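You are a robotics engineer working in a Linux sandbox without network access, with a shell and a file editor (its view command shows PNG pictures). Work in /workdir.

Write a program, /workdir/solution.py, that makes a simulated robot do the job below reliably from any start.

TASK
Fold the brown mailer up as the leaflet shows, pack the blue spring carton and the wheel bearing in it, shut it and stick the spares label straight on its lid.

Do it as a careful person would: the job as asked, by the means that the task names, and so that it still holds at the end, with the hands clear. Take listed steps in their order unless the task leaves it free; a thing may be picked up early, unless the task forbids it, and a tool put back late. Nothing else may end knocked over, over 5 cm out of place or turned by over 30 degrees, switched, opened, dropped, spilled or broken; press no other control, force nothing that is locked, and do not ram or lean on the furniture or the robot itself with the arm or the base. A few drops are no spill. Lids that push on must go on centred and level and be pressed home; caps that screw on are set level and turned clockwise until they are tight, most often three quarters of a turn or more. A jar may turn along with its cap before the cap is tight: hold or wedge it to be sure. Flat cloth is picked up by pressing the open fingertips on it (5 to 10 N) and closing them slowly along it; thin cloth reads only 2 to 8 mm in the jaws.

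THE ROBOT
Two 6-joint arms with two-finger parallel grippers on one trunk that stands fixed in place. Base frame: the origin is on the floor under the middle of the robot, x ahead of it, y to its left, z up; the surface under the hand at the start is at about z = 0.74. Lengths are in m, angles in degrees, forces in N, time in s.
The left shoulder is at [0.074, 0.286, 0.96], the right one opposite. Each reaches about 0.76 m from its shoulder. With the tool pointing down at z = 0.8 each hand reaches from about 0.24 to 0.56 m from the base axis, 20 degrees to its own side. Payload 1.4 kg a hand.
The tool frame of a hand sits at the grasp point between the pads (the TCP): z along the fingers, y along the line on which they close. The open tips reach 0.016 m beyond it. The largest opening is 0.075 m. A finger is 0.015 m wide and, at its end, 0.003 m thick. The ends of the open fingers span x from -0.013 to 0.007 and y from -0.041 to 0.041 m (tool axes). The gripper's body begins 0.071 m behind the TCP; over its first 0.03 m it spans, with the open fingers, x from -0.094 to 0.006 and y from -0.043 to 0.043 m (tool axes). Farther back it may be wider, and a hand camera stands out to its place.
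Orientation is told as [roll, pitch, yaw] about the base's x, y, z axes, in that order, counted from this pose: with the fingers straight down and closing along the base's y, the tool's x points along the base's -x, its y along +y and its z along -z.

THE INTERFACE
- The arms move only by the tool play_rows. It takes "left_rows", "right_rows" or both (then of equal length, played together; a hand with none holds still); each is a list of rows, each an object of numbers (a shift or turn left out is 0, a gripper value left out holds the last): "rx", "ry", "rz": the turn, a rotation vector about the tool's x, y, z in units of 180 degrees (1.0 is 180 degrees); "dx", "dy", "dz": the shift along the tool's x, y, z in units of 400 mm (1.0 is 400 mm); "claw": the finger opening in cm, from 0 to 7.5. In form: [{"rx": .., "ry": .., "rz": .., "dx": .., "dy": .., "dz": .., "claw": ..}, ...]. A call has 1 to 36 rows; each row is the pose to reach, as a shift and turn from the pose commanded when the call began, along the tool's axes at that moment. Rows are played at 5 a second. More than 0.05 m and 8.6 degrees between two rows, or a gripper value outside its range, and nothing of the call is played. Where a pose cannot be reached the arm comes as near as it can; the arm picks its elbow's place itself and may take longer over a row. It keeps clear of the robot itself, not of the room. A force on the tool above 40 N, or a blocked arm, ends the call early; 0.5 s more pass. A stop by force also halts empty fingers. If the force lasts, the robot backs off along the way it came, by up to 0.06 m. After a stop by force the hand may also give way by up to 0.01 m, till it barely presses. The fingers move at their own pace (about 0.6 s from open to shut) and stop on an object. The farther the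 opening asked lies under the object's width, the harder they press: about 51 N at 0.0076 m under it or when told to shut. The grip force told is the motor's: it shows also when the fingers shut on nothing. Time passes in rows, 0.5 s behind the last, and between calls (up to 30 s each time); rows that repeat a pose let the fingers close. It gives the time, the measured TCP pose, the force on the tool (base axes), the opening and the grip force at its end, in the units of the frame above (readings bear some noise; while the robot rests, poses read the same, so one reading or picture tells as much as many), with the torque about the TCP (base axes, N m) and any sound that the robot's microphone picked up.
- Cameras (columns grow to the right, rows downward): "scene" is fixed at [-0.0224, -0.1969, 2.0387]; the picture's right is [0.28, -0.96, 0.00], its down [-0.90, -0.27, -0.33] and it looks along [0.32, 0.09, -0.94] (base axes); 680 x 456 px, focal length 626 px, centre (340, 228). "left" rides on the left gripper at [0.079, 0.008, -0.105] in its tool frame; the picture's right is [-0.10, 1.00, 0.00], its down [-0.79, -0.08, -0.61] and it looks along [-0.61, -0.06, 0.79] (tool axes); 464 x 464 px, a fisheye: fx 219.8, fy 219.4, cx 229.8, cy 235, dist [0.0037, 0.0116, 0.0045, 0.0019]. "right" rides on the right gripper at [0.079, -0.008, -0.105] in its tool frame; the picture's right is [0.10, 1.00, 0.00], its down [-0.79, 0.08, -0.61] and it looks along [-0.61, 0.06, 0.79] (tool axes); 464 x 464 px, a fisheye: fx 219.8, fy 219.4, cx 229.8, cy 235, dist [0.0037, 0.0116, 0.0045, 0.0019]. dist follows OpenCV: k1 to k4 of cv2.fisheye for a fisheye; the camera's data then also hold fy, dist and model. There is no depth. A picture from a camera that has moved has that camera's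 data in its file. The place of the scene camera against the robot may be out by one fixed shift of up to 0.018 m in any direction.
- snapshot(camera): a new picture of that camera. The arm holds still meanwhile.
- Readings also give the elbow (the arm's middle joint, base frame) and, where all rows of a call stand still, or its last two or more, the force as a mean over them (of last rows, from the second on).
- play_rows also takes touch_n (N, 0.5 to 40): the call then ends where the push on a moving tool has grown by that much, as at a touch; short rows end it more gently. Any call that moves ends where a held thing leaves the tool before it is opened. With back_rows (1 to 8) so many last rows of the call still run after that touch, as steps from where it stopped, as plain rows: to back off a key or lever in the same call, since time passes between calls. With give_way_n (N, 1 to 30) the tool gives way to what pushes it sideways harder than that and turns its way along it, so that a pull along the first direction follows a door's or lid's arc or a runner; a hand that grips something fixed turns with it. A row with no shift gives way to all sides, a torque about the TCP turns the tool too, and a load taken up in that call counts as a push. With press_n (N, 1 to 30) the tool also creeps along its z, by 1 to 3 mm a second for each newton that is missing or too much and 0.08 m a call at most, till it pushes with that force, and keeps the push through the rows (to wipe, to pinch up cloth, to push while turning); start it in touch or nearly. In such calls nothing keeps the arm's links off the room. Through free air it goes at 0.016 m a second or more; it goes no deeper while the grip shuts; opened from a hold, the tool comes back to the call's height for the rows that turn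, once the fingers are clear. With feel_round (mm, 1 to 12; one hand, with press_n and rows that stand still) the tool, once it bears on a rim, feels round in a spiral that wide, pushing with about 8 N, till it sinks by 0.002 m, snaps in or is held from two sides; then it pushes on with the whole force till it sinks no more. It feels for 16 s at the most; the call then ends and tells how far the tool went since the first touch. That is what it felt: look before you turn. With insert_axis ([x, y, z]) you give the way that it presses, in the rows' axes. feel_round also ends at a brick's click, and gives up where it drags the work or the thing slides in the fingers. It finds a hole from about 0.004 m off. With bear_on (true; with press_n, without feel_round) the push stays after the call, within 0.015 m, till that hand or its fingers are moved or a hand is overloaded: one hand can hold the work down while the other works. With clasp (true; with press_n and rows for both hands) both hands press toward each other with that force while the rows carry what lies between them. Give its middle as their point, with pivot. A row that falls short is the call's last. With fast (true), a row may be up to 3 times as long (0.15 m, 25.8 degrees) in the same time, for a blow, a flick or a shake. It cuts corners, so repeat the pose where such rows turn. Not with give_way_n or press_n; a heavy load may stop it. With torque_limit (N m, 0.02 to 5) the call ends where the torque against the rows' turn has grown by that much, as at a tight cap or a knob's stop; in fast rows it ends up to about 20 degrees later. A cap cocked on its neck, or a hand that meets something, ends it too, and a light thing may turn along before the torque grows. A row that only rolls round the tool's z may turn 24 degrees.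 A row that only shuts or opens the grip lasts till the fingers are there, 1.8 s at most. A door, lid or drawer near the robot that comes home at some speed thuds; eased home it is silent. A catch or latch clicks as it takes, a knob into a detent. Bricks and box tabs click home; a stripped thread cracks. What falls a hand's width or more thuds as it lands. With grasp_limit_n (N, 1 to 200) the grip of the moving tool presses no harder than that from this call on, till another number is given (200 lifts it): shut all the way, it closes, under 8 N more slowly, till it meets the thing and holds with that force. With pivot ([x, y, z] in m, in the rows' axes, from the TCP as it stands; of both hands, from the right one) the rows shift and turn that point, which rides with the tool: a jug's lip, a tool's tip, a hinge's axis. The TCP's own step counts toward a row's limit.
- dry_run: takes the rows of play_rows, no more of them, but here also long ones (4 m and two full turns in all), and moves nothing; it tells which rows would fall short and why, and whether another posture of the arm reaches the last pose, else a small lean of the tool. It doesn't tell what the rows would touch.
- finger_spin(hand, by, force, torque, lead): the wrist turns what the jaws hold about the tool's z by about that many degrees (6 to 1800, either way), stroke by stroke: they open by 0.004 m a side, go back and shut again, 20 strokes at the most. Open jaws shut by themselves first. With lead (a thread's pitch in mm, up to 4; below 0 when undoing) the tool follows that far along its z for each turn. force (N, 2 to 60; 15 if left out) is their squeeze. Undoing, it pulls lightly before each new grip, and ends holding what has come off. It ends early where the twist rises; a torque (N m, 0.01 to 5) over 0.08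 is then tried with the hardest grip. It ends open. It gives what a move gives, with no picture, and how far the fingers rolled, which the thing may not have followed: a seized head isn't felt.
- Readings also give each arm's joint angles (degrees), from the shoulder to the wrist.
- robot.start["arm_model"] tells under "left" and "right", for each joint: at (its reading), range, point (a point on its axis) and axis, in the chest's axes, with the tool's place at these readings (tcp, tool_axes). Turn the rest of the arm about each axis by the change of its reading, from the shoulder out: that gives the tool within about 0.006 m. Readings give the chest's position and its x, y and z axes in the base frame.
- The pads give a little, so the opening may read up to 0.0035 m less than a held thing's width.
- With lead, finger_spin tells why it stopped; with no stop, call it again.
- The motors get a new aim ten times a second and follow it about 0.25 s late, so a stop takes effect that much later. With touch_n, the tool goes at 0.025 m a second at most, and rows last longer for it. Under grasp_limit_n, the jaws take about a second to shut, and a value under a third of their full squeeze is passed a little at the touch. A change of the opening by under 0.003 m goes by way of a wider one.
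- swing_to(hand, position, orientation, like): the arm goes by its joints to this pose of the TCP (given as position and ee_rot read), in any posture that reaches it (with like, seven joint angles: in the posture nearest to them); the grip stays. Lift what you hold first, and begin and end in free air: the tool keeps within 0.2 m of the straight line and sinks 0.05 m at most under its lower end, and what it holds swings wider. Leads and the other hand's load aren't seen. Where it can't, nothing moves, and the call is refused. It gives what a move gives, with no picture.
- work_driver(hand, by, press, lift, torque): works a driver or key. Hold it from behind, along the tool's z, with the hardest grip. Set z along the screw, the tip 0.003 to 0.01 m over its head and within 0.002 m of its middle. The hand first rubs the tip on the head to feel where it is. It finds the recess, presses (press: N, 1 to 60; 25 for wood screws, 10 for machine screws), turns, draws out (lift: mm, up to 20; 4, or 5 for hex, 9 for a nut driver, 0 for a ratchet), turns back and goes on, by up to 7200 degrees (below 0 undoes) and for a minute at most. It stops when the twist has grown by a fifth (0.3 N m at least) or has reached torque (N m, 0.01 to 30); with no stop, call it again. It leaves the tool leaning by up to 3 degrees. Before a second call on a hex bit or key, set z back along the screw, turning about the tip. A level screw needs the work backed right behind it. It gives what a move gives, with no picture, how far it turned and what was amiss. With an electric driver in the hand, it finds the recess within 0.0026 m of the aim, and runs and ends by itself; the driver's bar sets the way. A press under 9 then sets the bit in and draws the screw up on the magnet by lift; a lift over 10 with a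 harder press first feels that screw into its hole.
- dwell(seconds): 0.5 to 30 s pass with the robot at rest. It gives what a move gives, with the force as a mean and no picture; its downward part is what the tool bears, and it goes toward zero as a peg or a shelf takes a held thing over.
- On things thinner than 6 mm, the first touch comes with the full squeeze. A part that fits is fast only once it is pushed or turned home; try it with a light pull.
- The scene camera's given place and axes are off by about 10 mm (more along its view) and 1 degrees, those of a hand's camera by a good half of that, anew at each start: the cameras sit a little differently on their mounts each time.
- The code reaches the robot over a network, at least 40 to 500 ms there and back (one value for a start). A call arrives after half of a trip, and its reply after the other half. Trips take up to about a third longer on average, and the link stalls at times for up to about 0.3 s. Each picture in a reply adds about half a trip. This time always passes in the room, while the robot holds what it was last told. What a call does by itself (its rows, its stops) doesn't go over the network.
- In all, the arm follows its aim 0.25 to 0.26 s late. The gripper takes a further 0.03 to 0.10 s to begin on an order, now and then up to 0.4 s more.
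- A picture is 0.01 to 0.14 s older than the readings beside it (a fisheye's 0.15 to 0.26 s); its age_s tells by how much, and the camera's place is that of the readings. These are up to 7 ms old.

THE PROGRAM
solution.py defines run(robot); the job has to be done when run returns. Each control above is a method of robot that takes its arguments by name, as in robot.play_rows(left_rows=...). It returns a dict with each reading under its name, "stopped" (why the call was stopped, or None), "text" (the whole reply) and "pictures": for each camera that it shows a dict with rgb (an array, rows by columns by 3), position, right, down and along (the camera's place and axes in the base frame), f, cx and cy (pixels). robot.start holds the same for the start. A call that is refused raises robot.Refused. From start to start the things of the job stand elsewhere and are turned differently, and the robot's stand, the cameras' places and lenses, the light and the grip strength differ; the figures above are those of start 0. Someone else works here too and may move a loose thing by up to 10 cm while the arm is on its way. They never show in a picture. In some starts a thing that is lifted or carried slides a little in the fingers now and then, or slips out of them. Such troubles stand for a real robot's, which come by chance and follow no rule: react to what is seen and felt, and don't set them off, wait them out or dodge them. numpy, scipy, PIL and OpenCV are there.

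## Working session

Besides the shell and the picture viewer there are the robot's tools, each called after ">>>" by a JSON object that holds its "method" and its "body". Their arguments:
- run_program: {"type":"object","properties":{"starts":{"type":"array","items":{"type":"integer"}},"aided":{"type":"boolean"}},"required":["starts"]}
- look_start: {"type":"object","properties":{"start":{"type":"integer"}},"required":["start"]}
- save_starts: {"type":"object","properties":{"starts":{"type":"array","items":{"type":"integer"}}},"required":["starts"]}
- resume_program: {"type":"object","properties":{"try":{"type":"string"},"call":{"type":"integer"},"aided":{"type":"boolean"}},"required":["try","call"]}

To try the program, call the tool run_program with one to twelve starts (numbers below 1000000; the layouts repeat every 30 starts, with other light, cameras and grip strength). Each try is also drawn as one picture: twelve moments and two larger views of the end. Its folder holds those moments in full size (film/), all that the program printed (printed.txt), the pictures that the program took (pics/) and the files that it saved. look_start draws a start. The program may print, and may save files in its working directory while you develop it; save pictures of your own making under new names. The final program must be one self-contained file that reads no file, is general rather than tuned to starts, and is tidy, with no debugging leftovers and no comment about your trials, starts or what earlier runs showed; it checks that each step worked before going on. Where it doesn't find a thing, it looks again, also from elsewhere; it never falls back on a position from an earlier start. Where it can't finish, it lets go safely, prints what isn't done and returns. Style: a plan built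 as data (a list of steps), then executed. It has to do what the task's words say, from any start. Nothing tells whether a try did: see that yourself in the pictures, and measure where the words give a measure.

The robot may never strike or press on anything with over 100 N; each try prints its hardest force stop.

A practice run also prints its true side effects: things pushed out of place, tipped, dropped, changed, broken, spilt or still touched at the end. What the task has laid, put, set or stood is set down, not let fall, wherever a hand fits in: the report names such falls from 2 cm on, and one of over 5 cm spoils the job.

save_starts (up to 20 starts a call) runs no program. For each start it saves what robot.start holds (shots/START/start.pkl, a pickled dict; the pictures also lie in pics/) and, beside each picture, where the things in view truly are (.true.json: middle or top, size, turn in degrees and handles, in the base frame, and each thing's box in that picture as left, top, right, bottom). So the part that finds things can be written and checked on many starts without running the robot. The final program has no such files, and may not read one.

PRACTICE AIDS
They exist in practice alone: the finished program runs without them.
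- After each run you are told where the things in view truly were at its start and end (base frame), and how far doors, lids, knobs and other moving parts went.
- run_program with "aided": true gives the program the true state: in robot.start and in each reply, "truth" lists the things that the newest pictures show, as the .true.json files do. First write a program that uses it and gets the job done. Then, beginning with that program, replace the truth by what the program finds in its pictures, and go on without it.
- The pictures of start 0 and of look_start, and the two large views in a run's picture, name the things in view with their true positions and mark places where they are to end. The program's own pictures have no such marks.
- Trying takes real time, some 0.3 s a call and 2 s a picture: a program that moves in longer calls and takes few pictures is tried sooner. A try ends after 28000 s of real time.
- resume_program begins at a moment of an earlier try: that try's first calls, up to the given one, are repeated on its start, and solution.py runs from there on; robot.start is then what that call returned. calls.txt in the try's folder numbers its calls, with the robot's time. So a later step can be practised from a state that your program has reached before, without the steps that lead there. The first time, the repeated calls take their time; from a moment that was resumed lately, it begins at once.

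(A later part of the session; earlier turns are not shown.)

```bash
cd /workdir && sh mk.sh && wc -l src/*.py solution.py && cat mk.sh && cat src/plan.py src/main.py src/lab.py
```

```text
    62 src/clear.py
   299 src/close.py
   233 src/core.py
    64 src/exp.py
    91 src/find.py
    54 src/flat0.py
   279 src/job.py
   162 src/lab.py
   112 src/mailer.py
     4 src/main.py
   327 src/moves.py
   203 src/moves0.py
   317 src/opening.py
    89 src/plan.py
   177 src/push.py
     1 src/res.py
   226 src/rig.py
    50 src/rig0.py
   166 src/sight.py
   269 src/spots.py
    46 src/tips.py
   162 src/world.py
    51 src/x0.py
    28 src/x1.py
    15 src/x10.py
    40 src/x11.py
    63 src/x12.py
    70 src/x13.py
    64 src/x14.py
    51 src/x15.py
    21 src/x16.py
    33 src/x17.py
    28 src/x2.py
    54 src/x3.py
    74 src/x4.py
    41 src/x5.py
    63 src/x6.py
    23 src/x7.py
    24 src/x8.py
    30 src/x9.py
    39 src/y1.py
     3 src/y2.py
     6 src/y3.py
     6 src/y4.py
    11 src/z1.py
     5 src/z2.py
    17 src/z3.py
    17 src/z4.py
    10 src/z5.py
    11 src/z6.py
  3017 solution.py
  7308 total
MODS="core tips mailer world sight find clear rig spots push moves opening job close plan lab"
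cd /workdir; for m in $MODS "$@"; do cat src/$m.py; done > solution.py; python -m py_compile solution.py


# -------------------------------------------------------------------- the plan

Step = namedtuple("Step", "words action check panels", defaults=[()])
TRIES = 5

ASIDE = [Step(f"get the {name} out of the way", (Job.put_aside, name), (Job.is_aside, name)) for name in ITEMS]
PRESENT = Step("bring the mailer to where it can be shut", (Job.present_for_packing,), (Job.is_at, "packing"))


def folding(words, action, panel, angle, *others):
    """A step that is done once a panel stands at this angle at least."""
    return Step(words, action, (Job.stands, panel, angle), (panel, *others))


def side_stage(side):
    wall = f"{side} outer wall"
    return [Step(f"bring the {side} side within reach", (Job.present, side), (Job.is_at, side)),
            *(folding(f"fold the {side} {end} ear in", (Job.fold_ear, side, end), f"{side} {end} ear", 75) for end in ("front", "back")),
            folding(f"crease the {side} side", (Job.crease_side, side), wall, 12),
            Step(f"roll the {side} wall over the ears", (Job.roll_side, side), (Job.is_rolled, side), [wall]),
            Step(f"click the {side} wall's tabs home", (Job.latch_side, side), (Job.is_finished, side), [wall])]


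# Each stage is a list of steps. After a mishap its steps are gone through again, and those whose check holds are skipped.
PLAN = [
    [Step("find the things", (Job.survey,), (Job.has_station,))],
    [*ASIDE,
     Step("push the blank within reach", (Job.push_blank,), (Job.within_reach,)),
     Step("pick the tuck flap up", (Job.pick_up, "tuck flap", "left"), (Job.has_handle,), ["tuck flap"]),
     Step("draw the blank to where there is room", (Job.drag,), (Job.is_at_station,), ["tuck flap"]),
     folding("pick the front wall up", (Job.pick_up, "front wall", *SIDES), "front wall", RAISED),
     folding("stand the front wall up", (Job.raise_front,), "front wall", 80),
     folding("stand the back wall up", (Job.raise_back,), "back wall", 73, "lid", "tuck flap")],
    [*ASIDE, *side_stage("right")],
    side_stage("left"),
    [PRESENT,
     *(Step(f"pack the {name}", (Job.pack, name), (Job.is_packed, name)) for name in ITEMS),
     Step("see that both lie in the mailer", (Job.inspect_contents,), (Job.is_finished, "carton"))],
    [PRESENT,
     folding("fold the lid's left wing in", (Job.fold_wing, "left"), "left lid wing", 84),
     folding("bend the tuck flap", (Job.bend_flap,), "tuck flap", 42),
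     folding("fold the lid's right wing in", (Job.fold_wing, "right"), "right lid wing", 84)],
    [folding("shut the lid", (Job.shut,), "lid", 84, "tuck flap")],
    [Step("take the label", (Job.take_label,), (Job.has_label,)),
     Step("lay the label on the lid", (Job.lay_label,), (Job.is_finished, "label")),
     Step("press the label down", (Job.press_label,), (Job.is_finished, "pressing")),
     Step("see that the label sits straight", (Job.inspect_label,), (Job.is_finished, "inspection"))],
]


def perform(job, step):
    """Do a step unless it is done; once more if it didn't take."""
    (action, *arguments), (check, *conditions) = step.action, step.check
    for _ in range(2):
        if check(job, *conditions):
            return
        print(step.words)
        action(job, *arguments)
    if not check(job, *conditions):
        raise Fail("it didn't take")


def complete(job, stage):
    """Work through a stage, beginning anew after a mishap; gives the steps that are left undone."""
    left = stage
    for attempt in range(TRIES):
        try:
            if attempt:
                job.recover(left[0].panels)
            for number, step in enumerate(stage):
                left = stage[number:]
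                perform(job, step)
            return []
        except (Fail, job.robot.Refused) as trouble:
            print(f"Trouble while trying to {left[0].words}: {trouble}")
    return left


def execute(job, plan):
    for number, stage in enumerate(plan):
        left = complete(job, stage)
        if left:
            with suppress(Fail, job.robot.Refused):
                job.clear_hands()
            print("Not done:", "; ".join(step.words for step in chain(left, *plan[number + 1:])))
            return
    print("The mailer is packed, shut and labelled.")


def run(robot):
    execute(Job(robot), PLAN)


import os, pickle, re, sys
START = int(re.search(r'start(\d+)', os.getcwd()).group(1)) if re.search(r'start(\d+)', os.getcwd()) else 0
V = START // 30
L, R = SIDES
TOE = (0.005, 0, TIP)
def cs(a): return np.cos(np.radians(a)), np.sin(np.radians(a))
def brief(o):
    if hasattr(o, 'shape'): return '(%.2f %.2f %.0f)' % (*o[:2, 3], heading(o)) if o.shape == (4, 4) else o
    return '(' + ' '.join(str(brief(k)) for k in o) + ')' if isinstance(o, tuple) else o
class Spy:
    def __init__(s, robot, lab): s.r, s.lab, s.start, s.Refused = robot, lab, robot.start, robot.Refused
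    def __getattr__(s, name):
        def call(**kw):
            s.lab.save(); r = getattr(s.r, name)(**kw); s.lab.n += 1
            if name != 'dry_run': s.lab.log(name, r)
            if 'truth' in r: s.lab.truth = {t['name']: t for t in r['truth']}
            return r
        return call
class Lab(Job):
    def __init__(s, robot, resume=None):
        s.n = s.clicks = 0; s.truth = {}; s.held = set(); s.feed = False; s.strict = 0
        if resume:
            run, n = resume; d = '/workdir/runs/%s/' % run; f = open(d + 'states.pkl', 'rb'); s.first = pickle.load(open(d + 'log.pkl', 'rb'))
            while True:
                d = pickle.load(f)
                if d['n'] == n: break
            s.world = World(s.first); s.world.__dict__.update({k: d[k] for k in ('x', 'cov', 'last_seen')})
            s.holder = d.get('holder') and Stance(*d['holder']); s.held_box = d.get('held_box'); s.aim, s.n, s.reply = d['aim'], d['n'], d['reply']; s.things = {k: Block(k, v[0]) for k, v in d['things'].items()}; s.__dict__.update({'finished': set(), 'places': {}, 'station': None, **d.get('more', {})}); s.load = d.get('load') and Load(*d['load']); s.label = d.get('label') and Stance(*d['label']); s.whites = {k: s.__dict__.get('whites', {}).get(k, np.full(3, 255.0)) for k in (*SIDES, 'scene')}
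            s.truth = {t['name']: t for t in s.reply.get('truth', [])}; s.world.locked = {n for k in SIDES if k in s.finished for n in side_panels(k)}
        else:
            super().__init__(robot); s.first = robot.start
            s.truth = {t['name']: t for t in robot.start.get('truth', [])}
        s.robot = Spy(robot, s); s.log('start', s.first)
    def save(s):
        w = s.world
        with open('states.pkl', 'ab') as f: pickle.dump(dict(more={k: v for k, v in s.__dict__.items() if k in ('whites', 'station', 'finished', 'places', 'clicks', 'stage')}, load=s.load and tuple(s.load), label=s.label and tuple(s.label), holder=s.holder and tuple(s.holder), held_box=s.held_box, x=w.x, cov=w.cov, last_seen=w.last_seen, aim=s.aim, n=s.n, reply={k: v for k, v in s.reply.items() if k != 'pictures'}, things={k: (b.pose, b.size) for k, b in s.things.items()}), f)
        s.saved = 1
    def log(s, what, r):
        d = dict(r); d.update(what=what, n=s.n)
        with open('log.pkl', 'ab') as f: pickle.dump(d, f)
    def note(s, *a):
        with open('notes.txt', 'a') as f: print(' '.join(' '.join(map(str, (s.n, *a))).split()).replace('[ ', '['), file=f)
    def ang(s, name):
        t = s.truth.get('brown mailer ' + name)
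        return t['now'] if t else s.world.fold(name)
    def true_box(s):
        m = s.truth.get('brown mailer')
        if not m: return None
        A, B = [0j], [complex(*m['centre'][:2])]
        for n, p in (('front wall', (0, -56.5)), ('back wall', (0, 56.5)), ('left outer wall', (-93.3, 0)), ('right outer wall', (93.3, 0))):
            t = s.truth.get('brown mailer ' + n)
            if t: A.append(complex(*p) / 1000); B.append(complex(*t['pivot'][:2]))
        A, B = np.array(A), np.array(B); z = ((B - B.mean()) * np.conj(A - A.mean())).sum() + 0.008 * np.exp(1j * np.radians(m['yaw'])); z /= abs(z); o = B.mean() - z * A.mean()
        return o.real, o.imag, np.degrees(np.angle(z))
    def take_truth(s, force=False):
        w = s.world; b = s.true_box()
        for n in BLANK.names[1:]:
            if 'brown mailer ' + n in s.truth: w.put_fold(n, s.ang(n), 0.3)
        if b and (force or np.hypot(*(w.x[PART['box']][:2] - b[:2])) > 0.002 or abs(wrap(w.x[PART['box']][5] - b[2])) > 1): w.put_box(*b, 0.001, 0.4)
        for k, n in (('carton', 'blue spring carton'), ('bearing', 'wheel bearing')):
            if n in s.truth and k not in s.held: t = s.truth[n]; s.things[k] = Block(k, frame(turn(UP, t['yaw']), t['centre']))
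    def heed(s, r, aims):
        for k in r:
            if 'reach' in k or 'stopped ' in k: s.note('!!', k[:10], r[k][:60])
        if r['stopped']: s.why = r['stopped']
        return super().heed(r, aims)
    def play(s, paths, rest=1, tag=None, **kw):
        s.why = s.why if sys._getframe(1).f_code.co_name == 'heed' else ''; ok = super().play(paths, rest, **kw)
        f = sys._getframe(1)
        while f.f_code.co_name in ('move', 'slow', 'both', 'insist'): f = f.f_back
        if f.f_code.co_name != 'travel': tag = tag or f.f_code.co_name[:7]
        if s.feed: s.take_truth()
        if tag or not ok: s.state(tag, list(paths))
        if not ok and s.strict > 1 and 'held thing' not in s.why: raise Fail('short')
        return ok
    def move(s, side, spots, *a, **kw):
        m = s.margin(side, spots, s.balls(other(side)))
        if m[0] < 0.001: s.note('TIGHT', side[0], '%.0f' % (m[0] * 1000), m[1], sys._getframe(1).f_code.co_name)
        if m[0] < -0.004 and ('joint' in m[1] or 'stretch' in m[1]) and s.strict: raise Fail('reach')
        return super().move(side, spots, *a, **kw)
    def choose(s, options, *a, **kw):
        o = super().choose(options, *a, **kw); f = sys._getframe(1); names = []
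        while f: names.append(f.f_code.co_name); f = f.f_back
        if 'choose' not in names and 'goals' not in names and (o is not None or names[0] != 'next_push'): s.note('chose', names[0], '' if names[0] in ('next_push', 'drag_way') else brief(o), '%.0f %s' % (s.chosen[0] * 1000, s.chosen[1]))
        return o
    def see(s, name, shot, *a):
        ok = super().see(name, shot, *a); t = s.truth.get({'carton': 'blue spring carton', 'bearing': 'wheel bearing', 'feeder': 'spares label'}.get(name))
        if ok and t: P = s.things[name].pose; s.note('see', name, shot.camera[0], ((P[:2, 3] - t['centre'][:2]) * 1000).round(), '' if name == 'bearing' else '%.0f' % ((heading(P) - t['yaw'] + 90) % 180 - 90))
        else: s.note('see', name, shot.camera[0], brief(s.things[name].pose) if ok else 'NO')
        return ok
    def bring(s, pose):
        g = s.load.grip; super().bring(pose); s.note('regrip', (1000 * (inverse(g) @ s.load.grip)[:3, 3]).round())
    def dwell(s, t): super().dwell(t); s.state('dwell')
    def state(s, tag, sides=()):
        r, o, b = s.reply, [], inverse(s.world.box())
        for side in sides:
            o.append(side[0].upper() + str((carry(b @ s.tool(side), TOE) * 1000).round(0).astype(int)) + 'g%.0f/%.0f' % (r[side + '_finger_gap'] * 1000, r[side + '_gripper_force'])
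                     + 'F' + str((b[:3, :3] @ r.get(side + '_mean force', r[side + '_contact_force'])).round(0).astype(int)))
        seen = s.__dict__.setdefault('told', {})
        for n in BLANK.names[1:]:
            a = s.ang(n)
            if abs(a - seen.get(n, 0)) > 1.4: o.append('%s=%.0f' % (''.join(w[0] for w in n.split()), a)); seen[n] = a
        t = s.true_box()
        if t and (np.abs(np.subtract(t, seen.get('box', (0, 0, 0))) * (1000, 1000, 1.5)) > 2).any(): o.append('box %.0f %.0f %.0f' % (t[0] * 1000, t[1] * 1000, t[2])); seen['box'] = t
        if s.truth.get('brown mailer', {}).get('tilt', 0) > 1: o.append('tilt%d' % s.truth['brown mailer']['tilt'])
        for k in r:
            if 'sound' in k or 'heard' in k: o.append(str(r[k])[:60])
        s.note(tag, *o)
    def shoot(s, side):
        sh = super().shoot(side)
        if s.feed: s.take_truth()
        s.before = s.world.x.copy(); return sh
    def look(s, side, *a, **k):
        sh = super().look(side, *a, **k); w = s.world; o = []
        if side in SIDES:
            d = [(inverse(w.box(v)) @ w.true_tool(side, sh.joints, v, True))[:3, 3] for v in (s.before, w.x)]; o.append(((d[1] - d[0]) * 1000).round(0).astype(int))
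        if not s.feed and s.truth:
            t = s.true_box(); v = w.x[PART['box']]
            if t: o.append('dbox %.0f %.0f %.1f' % ((v[0] - t[0]) * 1000, (v[1] - t[1]) * 1000, wrap(v[5] - t[2])))
            o += ['%s%+.0f' % (''.join(k[0] for k in n.split()), w.fold(n) - s.ang(n)) for n in BLANK.names[1:] if abs(w.fold(n) - s.ang(n)) > 3.5]
        s.note('look', side[0], sh.fit.count, '%.2f %.0f' % (sh.fit.share, sh.fit.surprise), '' if sh.found else 'LOST', *o)
        return sh
    def slow(s, side, spots, step=0.005, swing=2.5, **kw): return s.move(side, spots, step, swing, **kw)
    def both(s, a, b, step=0.03, swing=7, **kw): return s.play({L: s.path(L, a, step, swing), R: s.path(R, b, step, swing)}, **kw)
    def up(s, side, dz, claw=None, back=0):
        T = s.tool(side); return Spot(frame(None, (dz * UP - back * T[:3, 2]) / 1000) @ T, claw=None if claw is None else claw / 1000)
def force_of(x, side, point=TOE):
    ch = x.world.chains[side]; q = x.joints(side); T, J = ch.jacobian(q); tau = np.radians(x.aim[side] - q) * STIFFNESS
    A = J[:3].T + np.cross(J[3:].T, T[:3, :3] @ point); W = 1 / np.array([.4, .6, .5, .08, .06, .06])
    return (x.world.box()[:3, :3].T @ np.linalg.lstsq(A * W[:, None], tau * W, rcond=None)[0]).round(1)
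_complete = complete
def complete(x, stage):
    x.stage = PLAN.index(stage) if stage in PLAN else -1
    if x.stage >= globals().get('STOP', 99): raise SystemExit
    return _complete(x, stage)
def job(x): execute(x, PLAN[x.__dict__.get('stage', 0):])
def run(robot):
    global print
    import traceback, builtins
    x = Lab(robot, RESUME(START) if 'RESUME' in globals() else None)
    print = lambda *a, **k: builtins.print(*a, **k) if k else x.note('##', 't%.0f' % x.reply['t'], *a)
    try: job(x)
    except SystemExit: pass
    except Fail as e: x.note('FAIL', e)
    except Exception: x.note('CRASH', traceback.format_exc()[-900:])
    x.look('scene'); x.state('end'); x.note('label', x.label_truth()); x.save()
_locate = locate
def locate(shot, looks, pose, *a, **k):
    f = _locate(shot, looks, pose, *a, **k); x = sys._getframe(1).f_locals.get('self')
    if x and looks.colour == 'pale':
        o = inverse(x.label_goal()) @ f.pose; x.note('label seen', (o[:2, 3] * 1000).round(), '%.1f agree %.2f score %.2f' % (heading(o), f.agreement, f.score), x.label_truth())
    return f
def label_truth(x):
    t, b = x.truth.get('spares label'), x.true_box()
    return t and b and 'true %s %.1f' % (((carry(inverse(placed(*b)), t['centre']) - LABEL_PLACE) * 1000).round(), wrap(t['yaw'] - b[2]))
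Lab.label_truth = label_truth
def lt(x,tag):
    x.shoot(R if tag in('in','shut','pull','laid') else 'scene' if tag=='end' else L); t=x.truth.get('spares label')
    if t: x.note('  L',tag,(carry(inverse(x.world.box()),t['centre'])*1000).round(),'yaw',round(wrap(t['yaw']-heading(x.world.box())),1),{k:v for k,v in t.items() if k not in('name','box','size','centre','yaw')})
Lab.lt=lt
```

>>> {"method": "run_program", "body": {"starts": [2,6,14,4,3,8], "aided": true}}

```text
start 2: the program ran to its end; ended at 1107 s after 551 calls; force stops 0; side effects: none; picture: runs/052_start2/film.png
truly, at the start (base frame, m): brown mailer middle [0.482, -0.135, 0.741], turned -109.0 degrees; blue spring carton middle [0.406, 0.163, 0.749], turned -151.0 degrees; brown mailer inside top [0.486, -0.136, 0.743], turned -109.0 degrees; wheel bearing middle [0.571, 0.121, 0.748], turned -164.0 degrees; spares label middle [0.584, -0.396, 0.815], turned -110.0 degrees; brown mailer right front ear middle [0.365, -0.216, 0.741], turned to -0.0 degrees (shut 90.0, open 0.0); brown mailer right wall top middle [0.432, -0.282, 0.741], turned to 0.0 degrees (shut 90.0, open 0.0); brown mailer right outer wall middle [0.442, -0.251, 0.741], turned to -0.0 degrees (shut 90.0, open 0.0); brown mailer right inner wall middle [0.421, -0.313, 0.741], turned to 0.0 degrees (shut 90.0, open 0.0); brown mailer front wall middle [0.401, -0.107, 0.741], turned to 0.0 degrees (shut 90.0, open 0.0); brown mailer right back ear middle [0.525, -0.271, 0.741], turned to 0.0 degrees (shut 90.0, open 0.0); brown mailer back wall middle [0.564, -0.163, 0.741], turned to -0.0 degrees (shut 90.0, open 0.0); brown mailer left front ear middle [0.44, 0.001, 0.741], turned to -0.0 degrees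 (shut 90.0, open 0.0); brown mailer right lid wing middle [0.611, -0.288, 0.741], turned to 0.0 degrees (shut 90.0, open 0.0); brown mailer left outer wall middle [0.522, -0.018, 0.741], turned to -0.0 degrees (shut 90.0, open 0.0); label feeder middle [0.62, -0.409, 0.777], turned -110.0 degrees
truly, at the end (base frame, m): brown mailer middle [0.396, 0.016, 0.741], turned -80.0 degrees; blue spring carton middle [0.389, 0.047, 0.752], turned -169.0 degrees; brown mailer inside top [0.4, 0.016, 0.743], turned -80.0 degrees; wheel bearing middle [0.403, -0.017, 0.751], turned -139.0 degrees; spares label middle [0.584, -0.396, 0.815], turned -110.0 degrees; label feeder middle [0.62, -0.409, 0.777], turned -110.0 degrees; brown mailer left lid wing middle [0.408, 0.101, 0.853], turned to 91.2 degrees (shut 90.0, open 0.0); brown mailer left wall top middle [0.38, 0.105, 0.801], turned to 81.0 degrees (shut 90.0, open 0.0); brown mailer left outer wall middle [0.38, 0.108, 0.771], turned to 89.6 degrees (shut 90.0, open 0.0)
truly, parts that move: brown mailer right front ear turns from 90 (shut) to 0 (open) degrees: -0 at the start, -14.9 to 167.5 on the way, 89.5 at the end; brown mailer right wall top turns from 90 (shut) to 0 (open) degrees: 0 at the start, 0 to 98.7 on the way, 80.3 at the end; brown mailer right outer wall turns from 90 (shut) to 0 (open) degrees: -0 at the start, -0.1 to 90.6 on the way, 89.6 at the end; brown mailer right inner wall turns from 90 (shut) to 0 (open) degrees: 0 at the start, 0 to 111 on the way, 98.9 at the end; brown mailer front wall turns from 90 (shut) to 0 (open) degrees: 0 at the start, -0.1 to 143.5 on the way, 86.1 at the end; brown mailer right back ear turns from 90 (shut) to 0 (open) degrees: 0 at the start, -1.3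 to 172 on the way, 89.5 at the end; brown mailer back wall turns from 90 (shut) to 0 (open) degrees: -0 at the start, -0.2 to 138.2 on the way, 90.6 at the end; brown mailer left front ear turns from 90 (shut) to 0 (open) degrees: -0 at the start, -14.9 to 170.5 on the way, 89.5 at the end

start 6: the program ran to its end; ended at 1163 s after 552 calls; force stops 0; side effects: none; picture: runs/052_start6/film.png
truly, at the start (base frame, m): brown mailer middle [0.339, 0.018, 0.741], turned -71.0 degrees; blue spring carton middle [0.558, 0.348, 0.749], turned -138.0 degrees; brown mailer inside top [0.343, 0.019, 0.743], turned -71.0 degrees; wheel bearing middle [0.311, 0.313, 0.748], turned -58.0 degrees; spares label middle [0.387, -0.388, 0.815], turned -65.0 degrees; brown mailer right front ear middle [0.295, -0.118, 0.741], turned to -0.0 degrees (shut 90.0, open 0.0); brown mailer left inner wall middle [0.279, 0.196, 0.741], turned to 0.0 degrees (shut 90.0, open 0.0); brown mailer right outer wall middle [0.378, -0.099, 0.741], turned to -0.0 degrees (shut 90.0, open 0.0); brown mailer left wall top middle [0.289, 0.166, 0.741], turned to 0.0 degrees (shut 90.0, open 0.0); brown mailer right wall top middle [0.389, -0.13, 0.741], turned to 0.0 degrees (shut 90.0, open 0.0); brown mailer left back ear middle [0.383, 0.154, 0.741], turned to 0.0 degrees (shut 90.0, open 0.0); brown mailer left outer wall middle [0.3, 0.134, 0.741], turned to -0.0 degrees (shut 90.0, open 0.0); brown mailer right inner wall middle [0.399, -0.161, 0.741], turned to 0.0 degrees (shut 90.0, open 0.0); brown mailer front wall middle [0.258, -0.01, 0.741], turned to 0.0 degrees (shut 90.0, open 0.0); brown mailer left lid wing middle [0.468, 0.171, 0.741], turned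 to 0.0 degrees (shut 90.0, open 0.0); brown mailer right back ear middle [0.456, -0.064, 0.741], turned to 0.0 degrees (shut 90.0, open 0.0)
truly, at the end (base frame, m): brown mailer middle [0.414, 0.038, 0.741], turned -81.0 degrees; spares label middle [0.414, 0.021, 0.8], turned -81.0 degrees; label feeder middle [0.422, -0.372, 0.777], turned -65.0 degrees; brown mailer left wall top middle [0.4, 0.127, 0.801], turned to 81.2 degrees (shut 90.0, open 0.0); brown mailer left outer wall middle [0.399, 0.131, 0.771], turned to 89.6 degrees (shut 90.0, open 0.0); brown mailer left back ear middle [0.43, 0.132, 0.769], turned to 89.5 degrees (shut 90.0, open 0.0); brown mailer left inner wall middle [0.4, 0.123, 0.773], turned to 98.0 degrees (shut 90.0, open 0.0); brown mailer left lid wing middle [0.402, 0.118, 0.777], turned to 93.8 degrees (shut 90.0, open 0.0)
truly, parts that move: brown mailer right front ear turns from 90 (shut) to 0 (open) degrees: -0 at the start, -19.8 to 164.7 on the way, 89.5 at the end; brown mailer left inner wall turns from 90 (shut) to 0 (open) degrees: 0 at the start, 0 to 111.1 on the way, 98 at the end; brown mailer right outer wall turns from 90 (shut) to 0 (open) degrees: -0 at the start, -0.1 to 90.7 on the way, 89.6 at the end; brown mailer left wall top turns from 90 (shut) to 0 (open) degrees: 0 at the start, -0.1 to 98.3 on the way, 81.2 at the end; brown mailer right wall top turns from 90 (shut) to 0 (open) degrees: 0 at the start, 0 to 97.7 on the way, 80.9 at the end; brown mailer left back ear turns from 90 (shut) to 0 (open) degrees: 0 at the start, -4.6 to 172 on the way, 89.5 at the end; brown mailer left outer wall turns from 90 (shut) to 0 (open) degrees: -0 at the start, -0.1 to 90.6 on the way, 89.6 at the end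; brown mailer right inner wall turns from 90 (shut) to 0 (open) degrees: 0 at the start, 0 to 110.8 on the way, 98.3 at the end

start 14: the program ran to its end; ended at 1453 s after 765 calls; force stops 0; side effects: sp label is still touched; picture: runs/052_start14/film.png
truly, at the start (base frame, m): brown mailer middle [0.488, 0.017, 0.741], turned 119.0 degrees; blue spring carton middle [0.307, 0.464, 0.749], turned -5.0 degrees; brown mailer inside top [0.484, 0.015, 0.743], turned 119.0 degrees; wheel bearing middle [0.454, 0.263, 0.748], turned -157.0 degrees; spares label middle [0.346, -0.347, 0.815], turned -118.0 degrees; brown mailer right inner wall middle [0.397, 0.181, 0.741], turned to 0.0 degrees (shut 90.0, open 0.0); brown mailer tuck flap middle [0.268, -0.105, 0.741], turned to -0.0 degrees (shut 90.0, open 0.0); brown mailer right back ear middle [0.358, 0.076, 0.741], turned to 0.0 degrees (shut 90.0, open 0.0); brown mailer right wall top middle [0.413, 0.153, 0.741], turned to 0.0 degrees (shut 90.0, open 0.0); brown mailer lid middle [0.339, -0.066, 0.741], turned to -0.0 degrees (shut 90.0, open 0.0); brown mailer right lid wing middle [0.288, 0.025, 0.741], turned to 0.0 degrees (shut 90.0, open 0.0); brown mailer right outer wall middle [0.429, 0.124, 0.741], turned to -0.0 degrees (shut 90.0, open 0.0); brown mailer left lid wing middle [0.388, -0.157, 0.741], turned to 0.0 degrees (shut 90.0, open 0.0); brown mailer back wall middle [0.412, -0.025, 0.741], turned to -0.0 degrees (shut 90.0, open 0.0); brown mailer right front ear middle [0.507, 0.158, 0.741], turned to -0.0 degrees (shut 90.0, open 0.0); brown mailer left back ear middle [0.469, -0.125, 0.741], turned to 0.0 degrees (shut 90.0, open 0.0)
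truly, at the end (base frame, m): brown mailer middle [0.532, -0.026, 0.741], turned -41.0 degrees; spares label middle [0.346, -0.489, 0.946], turned 132.0 degrees; label feeder middle [0.38, -0.365, 0.777], turned -118.0 degrees
truly, parts that move: brown mailer right inner wall turns from 90 (shut) to 0 (open) degrees: 0 at the start, 0 to 107.7 on the way, 96.2 at the end; brown mailer tuck flap turns from 90 (shut) to 0 (open) degrees: -0 at the start, -0 to 116.3 on the way, 56 at the end; brown mailer right back ear turns from 90 (shut) to 0 (open) degrees: 0 at the start, -1.2 to 172 on the way, 89.5 at the end; brown mailer right wall top turns from 90 (shut) to 0 (open) degrees: 0 at the start, 0 to 98.7 on the way, 83 at the end; brown mailer lid turns from 90 (shut) to 0 (open) degrees: -0 at the start, -1.3 to 85 on the way, 52.6 at the end; brown mailer right lid wing turns from 90 (shut) to 0 (open) degrees: 0 at the start, 0 to 167.6 on the way, 95.4 at the end; brown mailer right outer wall turns from 90 (shut) to 0 (open) degrees: -0 at the start, -0 to 90.5 on the way, 89.6 at the end; brown mailer left lid wing turns from 90 (shut) to 0 (open) degrees: 0 at the start, -0.1 to 171.9 on the way, 97.8 at the end

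start 4: the program ran to its end; ended at 739 s after 314 calls; force stops 1, the hardest at 40 N; side effects: none; picture: runs/052_start4/film.png
truly, at the start (base frame, m): brown mailer middle [0.447, -0.015, 0.741], turned 70.0 degrees; blue spring carton middle [0.565, 0.283, 0.749], turned -110.0 degrees; brown mailer inside top [0.443, -0.014, 0.743], turned 70.0 degrees; wheel bearing middle [0.454, 0.325, 0.748], turned -176.0 degrees; spares label middle [0.384, -0.357, 0.815], turned -53.0 degrees; brown mailer left lid wing middle [0.251, -0.054, 0.741], turned to 0.0 degrees (shut 90.0, open 0.0); brown mailer left back ear middle [0.328, -0.094, 0.741], turned to 0.0 degrees (shut 90.0, open 0.0); brown mailer lid middle [0.287, 0.043, 0.741], turned to -0.0 degrees (shut 90.0, open 0.0); brown mailer back wall middle [0.366, 0.014, 0.741], turned to -0.0 degrees (shut 90.0, open 0.0); brown mailer left outer wall middle [0.405, -0.131, 0.741], turned to -0.0 degrees (shut 90.0, open 0.0); brown mailer left wall top middle [0.394, -0.162, 0.741], turned to 0.0 degrees (shut 90.0, open 0.0); brown mailer tuck flap middle [0.211, 0.07, 0.741], turned to -0.0 degrees (shut 90.0, open 0.0); brown mailer left inner wall middle [0.383, -0.192, 0.741], turned to 0.0 degrees (shut 90.0, open 0.0); brown mailer right lid wing middle [0.322, 0.141, 0.741], turned to 0.0 degrees (shut 90.0, open 0.0); brown mailer left front ear middle [0.487, -0.152, 0.741], turned to -0.0 degrees (shut 90.0, open 0.0); brown mailer right back ear middle [0.407, 0.121, 0.741], turned to 0.0 degrees (shut 90.0, open 0.0)
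truly, at the end (base frame, m): brown mailer middle [0.427, 0.172, 0.741], turned -82.0 degrees; blue spring carton middle [0.388, 0.53, 0.749], turned -144.0 degrees; brown mailer inside top [0.431, 0.173, 0.743], turned -82.0 degrees; wheel bearing middle [0.52, 0.524, 0.748], turned -149.0 degrees; spares label middle [0.384, -0.357, 0.815], turned -53.0 degrees; brown mailer left inner wall middle [0.4, 0.358, 0.742], turned to -0.0 degrees (shut 90.0, open 0.0); label feeder middle [0.414, -0.334, 0.777], turned -53.0 degrees; brown mailer left lid wing middle [0.485, 0.285, 0.855], turned to 0.1 degrees (shut 90.0, open 0.0); brown mailer left wall top middle [0.405, 0.326, 0.742], turned to 0.0 degrees (shut 90.0, open 0.0); brown mailer left front ear middle [0.35, 0.277, 0.769], turned to -5.5 degrees (shut 90.0, open 0.0); brown mailer left outer wall middle [0.409, 0.294, 0.742], turned to 0.3 degrees (shut 90.0, open 0.0); brown mailer left back ear middle [0.471, 0.294, 0.769], turned to -1.0 degrees (shut 90.0, open 0.0); brown mailer tuck flap middle [0.5, 0.182, 0.933], turned to 24.3 degrees (shut 90.0, open 0.0); brown mailer lid middle [0.499, 0.182, 0.854], turned to -0.0 degrees (shut 90.0, open 0.0); brown mailer front wall middle [0.368, 0.164, 0.771], turned to 85.6 degrees (shut 90.0, open 0.0); brown mailer back wall middle [0.487, 0.181, 0.771], turned to 81.5 degrees (shut 90.0, open 0.0)
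truly, parts that move: brown mailer left lid wing turns from 90 (shut) to 0 (open) degrees: 0 at the start, 0 to 0.2 on the way, 0.1 at the end; brown mailer left back ear turns from 90 (shut) to 0 (open) degrees: 0 at the start, -6.6 to 1.2 on the way, -1 at the end; brown mailer lid turns from 90 (shut) to 0 (open) degrees: -0 at the start, -0.1 to 13.6 on the way, -0 at the end; brown mailer back wall turns from 90 (shut) to 0 (open) degrees: -0 at the start, -0.6 to 139 on the way, 81.5 at the end; brown mailer left outer wall turns from 90 (shut) to 0 (open) degrees: -0 at the start, -0 to 0.5 on the way, 0.3 at the end; brown mailer left wall top turns from 90 (shut) to 0 (open) degrees: 0 at the start, 0 to 0 on the way, 0 at the end; brown mailer tuck flap turns from 90 (shut) to 0 (open) degrees: -0 at the start, -1 to 66.9 on the way, 24.3 at the end; brown mailer left inner wall turns from 90 (shut) to 0 (open) degrees: 0 at the start, 0 to 0 on the way, -0 at the end

start 3: the program ran to its end; ended at 1313 s after 589 calls; force stops 0; side effects: none; picture: runs/052_start3/film.png
truly, at the start (base frame, m): brown mailer middle [0.396, 0.046, 0.741], turned 172.0 degrees; blue spring carton middle [0.258, 0.419, 0.749], turned -56.0 degrees; brown mailer inside top [0.396, 0.042, 0.743], turned 172.0 degrees; wheel bearing middle [0.378, 0.259, 0.748], turned 40.0 degrees; spares label middle [0.47, -0.313, 0.815], turned -59.0 degrees; brown mailer lid middle [0.372, -0.123, 0.741], turned to -0.0 degrees (shut 90.0, open 0.0); brown mailer right lid wing middle [0.269, -0.109, 0.741], turned to 0.0 degrees (shut 90.0, open 0.0); brown mailer back wall middle [0.384, -0.04, 0.741], turned to -0.0 degrees (shut 90.0, open 0.0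); brown mailer right back ear middle [0.27, -0.021, 0.741], turned to 0.0 degrees (shut 90.0, open 0.0); brown mailer tuck flap middle [0.36, -0.203, 0.741], turned to -0.0 degrees (shut 90.0, open 0.0); brown mailer right front ear middle [0.295, 0.146, 0.741], turned to -0.0 degrees (shut 90.0, open 0.0); brown mailer left lid wing middle [0.474, -0.139, 0.741], turned to 0.0 degrees (shut 90.0, open 0.0); brown mailer right outer wall middle [0.275, 0.063, 0.741], turned to -0.0 degrees (shut 90.0, open 0.0); brown mailer front wall middle [0.409, 0.13, 0.741], turned to 0.0 degrees (shut 90.0, open 0.0); brown mailer left back ear middle [0.498, -0.055, 0.741], turned to 0.0 degrees (shut 90.0, open 0.0); brown mailer right wall top middle [0.242, 0.068, 0.741], turned to -0.0 degrees (shut 90.0, open 0.0)
truly, at the end (base frame, m): brown mailer middle [0.42, 0.051, 0.741], turned -79.0 degrees; spares label middle [0.422, 0.029, 0.8], turned -77.0 degrees; label feeder middle [0.503, -0.294, 0.777], turned -59.0 degrees; brown mailer left wall top middle [0.403, 0.14, 0.801], turned to 80.4 degrees (shut 90.0, open 0.0); brown mailer left outer wall middle [0.402, 0.143, 0.771], turned to 89.6 degrees (shut 90.0, open 0.0); brown mailer left back ear middle [0.433, 0.145, 0.769], turned to 89.5 degrees (shut 90.0, open 0.0); brown mailer left inner wall middle [0.403, 0.136, 0.773], turned to 98.8 degrees (shut 90.0, open 0.0); brown mailer left lid wing middle [0.405, 0.13, 0.777], turned to 94.0 degrees (shut 90.0, open 0.0)
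truly, parts that move: brown mailer lid turns from 90 (shut) to 0 (open) degrees: -0 at the start, -5.1 to 91.2 on the way, 91.1 at the end; brown mailer right lid wing turns from 90 (shut) to 0 (open) degrees: 0 at the start, 0 to 171.7 on the way, 98 at the end; brown mailer back wall turns from 90 (shut) to 0 (open) degrees: -0 at the start, -0.2 to 138.9 on the way, 91.3 at the end; brown mailer right back ear turns from 90 (shut) to 0 (open) degrees: 0 at the start, -1.3 to 172 on the way, 89.5 at the end; brown mailer tuck flap turns from 90 (shut) to 0 (open) degrees: -0 at the start, -0.4 to 116.3 on the way, 88.4 at the end; brown mailer right front ear turns from 90 (shut) to 0 (open) degrees: -0 at the start, -16.9 to 167.4 on the way, 89.8 at the end; brown mailer left lid wing turns from 90 (shut) to 0 (open) degrees: 0 at the start, -1.5 to 164.6 on the way, 94 at the end; brown mailer right outer wall turns from 90 (shut) to 0 (open) degrees: -0 at the start, -0 to 90.6 on the way, 89.6 at the end

start 8: the program ran to its end; ended at 1408 s after 703 calls; force stops 1, the hardest at 40 N; side effects: none; picture: runs/052_start8/film.png
truly, at the start (base frame, m): brown mailer middle [0.431, -0.037, 0.741], turned -127.0 degrees; blue spring carton middle [0.473, 0.418, 0.749], turned 137.0 degrees; brown mailer inside top [0.434, -0.039, 0.743], turned -127.0 degrees; wheel bearing middle [0.531, 0.242, 0.748], turned 0.0 degrees; spares label middle [0.563, -0.333, 0.815], turned -93.0 degrees; brown mailer right front ear middle [0.295, -0.078, 0.741], turned to -0.0 degrees (shut 90.0, open 0.0); brown mailer right outer wall middle [0.358, -0.135, 0.741], turned to -0.0 degrees (shut 90.0, open 0.0); brown mailer right wall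 top middle [0.338, -0.162, 0.741], turned to 0.0 degrees (shut 90.0, open 0.0); brown mailer right inner wall middle [0.319, -0.188, 0.741], turned to 0.0 degrees (shut 90.0, open 0.0); brown mailer front wall middle [0.362, 0.014, 0.741], turned to 0.0 degrees (shut 90.0, open 0.0); brown mailer right back ear middle [0.431, -0.179, 0.741], turned to 0.0 degrees (shut 90.0, open 0.0); brown mailer back wall middle [0.5, -0.088, 0.741], turned to -0.0 degrees (shut 90.0, open 0.0); brown mailer left front ear middle [0.432, 0.106, 0.741], turned to -0.0 degrees (shut 90.0, open 0.0); brown mailer right lid wing middle [0.507, -0.222, 0.741], turned to 0.0 degrees (shut 90.0, open 0.0); brown mailer lid middle [0.568, -0.138, 0.741], turned to -0.0 degrees (shut 90.0, open 0.0); brown mailer left outer wall middle [0.504, 0.062, 0.741], turned to -0.0 degrees (shut 90.0, open 0.0)
truly, at the end (base frame, m): brown mailer middle [0.498, 0.098, 0.741], turned 12.0 degrees; brown mailer inside top [0.498, 0.102, 0.743], turned 12.0 degrees; spares label middle [0.563, -0.333, 0.815], turned -93.0 degrees; label feeder middle [0.601, -0.335, 0.777], turned -93.0 degrees; brown mailer back wall middle [0.486, 0.153, 0.771], turned to 90.4 degrees (shut 90.0, open 0.0); brown mailer lid middle [0.496, 0.11, 0.833], turned to 53.0 degrees (shut 90.0, open 0.0); brown mailer left lid wing middle [0.42, 0.079, 0.816], turned to 94.9 degrees (shut 90.0, open 0.0); brown mailer left wall top middle [0.41, 0.079, 0.8], turned to 91.6 degrees (shut 90.0, open 0.0)
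truly, parts that move: brown mailer right front ear turns from 90 (shut) to 0 (open) degrees: -0 at the start, -20.2 to 163.7 on the way, 89.5 at the end; brown mailer right outer wall turns from 90 (shut) to 0 (open) degrees: -0 at the start, -0.2 to 90.6 on the way, 89.6 at the end; brown mailer right wall top turns from 90 (shut) to 0 (open) degrees: 0 at the start, 0 to 98.5 on the way, 81.9 at the end; brown mailer right inner wall turns from 90 (shut) to 0 (open) degrees: 0 at the start, 0 to 108.7 on the way, 97.3 at the end; brown mailer front wall turns from 90 (shut) to 0 (open) degrees: 0 at the start, 0 to 145.2 on the way, 91.3 at the end; brown mailer right back ear turns from 90 (shut) to 0 (open) degrees: 0 at the start, -1.4 to 172 on the way, 89.5 at the end; brown mailer back wall turns from 90 (shut) to 0 (open) degrees: -0 at the start, -0.1 to 138.3 on the way, 90.4 at the end; brown mailer left front ear turns from 90 (shut) to 0 (open) degrees: -0 at the start, -20.2 to 172 on the way, 89.5 at the end
```

```bash
cd /workdir && cat sm.sh && sh sm.sh 052
```

```text
# summary of runs: sh sm.sh 044
for d in runs/$1_start*; do echo "== ${d#runs/} $(grep '##' $d/notes.txt | tail -1 | cut -d' ' -f1,3-9) | $(tail -1 $d/notes.txt | cut -c1-70)"; grep -h 'Trouble\|CRASH\|FAIL\|label seen\|!! .*\(force\|block\|row\)' $d/notes.txt | sed 's/## t[0-9]* Trouble while trying to/T:/' | cut -c1-130; grep '##' $d/notes.txt | cut -d' ' -f4- | uniq -c | awk '$1>1' | sed 's/^ */  x/'; done
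== 052_start14 764 t1447 Not done: see that the label | 765 label true [146. -471. 144.] 173.0
467 T: shut the lid: it didn't take
543 T: shut the lid: it didn't take
616 T: shut the lid: it didn't take
716 label seen [14. -33.] 24.7 agree 0.42 score 0.17 true [1. -42. 29.] 0.6
751 label seen [30. -20.] 5.9 agree -0.00 score -0.00 true [146. -471. 144.] 174.0
752 label seen [28. -20.] 5.9 agree -0.00 score -0.00 true [146. -471. 144.] 174.0
752 T: see that the label sits straight: it didn't take
754 label seen [28. -21.] 5.9 agree -0.00 score -0.00 true [146. -471. 144.] 174.0
755 label seen [28. -21.] 5.9 agree -0.00 score -0.00 true [146. -471. 144.] 174.0
755 T: see that the label sits straight: it didn't take
757 label seen [28. -22.] 3.8 agree -0.00 score -0.00 true [146. -471. 144.] 174.0
758 label seen [26. -22.] 3.8 agree -0.00 score -0.00 true [146. -471. 144.] 174.0
758 T: see that the label sits straight: it didn't take
760 label seen [28. -22.] 3.8 agree -0.00 score -0.00 true [146. -471. 144.] 174.0
761 label seen [28. -21.] 5.9 agree -0.00 score -0.00 true [146. -471. 144.] 173.0
761 T: see that the label sits straight: it didn't take
763 label seen [29. -21.] 5.9 agree -0.00 score -0.00 true [146. -471. 144.] 173.0
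764 label seen [30. -20.] 5.9 agree -0.00 score -0.00 true [146. -471. 144.] 173.0
764 T: see that the label sits straight: it didn't take
  x2 shut the lid
  x2 shut the lid
  x2 shut the lid
  x2 shut the lid
  x2 see that the label sits straight
  x2 see that the label sits straight
  x2 see that the label sits straight
  x2 see that the label sits straight
  x2 see that the label sits straight
== 052_start2 550 t1107 Not done: shut the lid; take | 551 label true [421. 114. 13.] -30.0
146 T: stand the back wall up: there is no room to raise the back wall
466 T: shut the lid: the mailer isn't to be seen
487 T: shut the lid: the mailer isn't to be seen
508 T: shut the lid: the mailer isn't to be seen
529 T: shut the lid: the mailer isn't to be seen
550 T: shut the lid: the mailer isn't to be seen
  x2 shut the lid
  x5 Trouble while trying to shut the lid: the mailer isn't to be seen
== 052_start3 588 t1312 The mailer is packed, shut and | 589 label true [5. -2. -2.] 2.0
175 !! stopped in the arm was blocked; the commanded pose is now the measured
176 !! stopped in the arm was blocked (forearm on something outside); the comm
343 T: click the left wall's tabs home: no click was heard
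362 T: click the left wall's tabs home: no click was heard
433 T: pack the bearing: the bearing isn't in the hand
553 label seen [5. -1.] 1.9 agree 0.98 score 0.76 None
588 label seen [5. -3.] 2.1 agree 0.97 score 0.77 true [5. -2. -2.] 2.0
== 052_start4 313 t739 Not done: click the right wall's | 314 label true [501. -117. 13.] 28.9
100 !! stopped in the force on the tool passed its limit at 40 N (the readings
143 T: stand the back wall up: there is no room to raise the back wall
267 T: click the right wall's tabs home: no click was heard
278 T: click the right wall's tabs home: the left hand missed the tuck flap
283 T: click the right wall's tabs home: the mailer has moved
300 T: click the right wall's tabs home: no click was heard
311 T: click the right wall's tabs home: the left hand missed the tuck flap
== 052_start6 551 t1162 The mailer is packed, shut and | 552 label true [-0. -3. -2.] -0.1
224 T: click the right wall's tabs home: no click was heard
246 T: click the right wall's tabs home: no click was heard
267 T: click the right wall's tabs home: no click was heard
516 label seen [-0. -2.] -2.1 agree 0.97 score 0.78 None
551 label seen [0. -5.] -0.3 agree 0.95 score 0.78 true [-0. -3. -2.] -0.1
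== 052_start8 702 t1407 Not done: shut the lid; take | 703 label true [-43. -435. 13.] -105.1
325 T: pack the carton: the carton has moved
365 T: see that both lie in the mailer: the carton isn't in the mailer
499 T: shut the lid: it didn't take
578 T: shut the lid: it didn't take
654 T: shut the lid: it didn't take
666 !! stopped in the force on the tool passed its limit at 40 N (the readings
694 T: shut the lid: the mailer has moved
700 T: shut the lid: the mailer has moved
  x2 shut the lid
  x2 shut the lid
  x2 shut the lid
  x2 shut the lid
```

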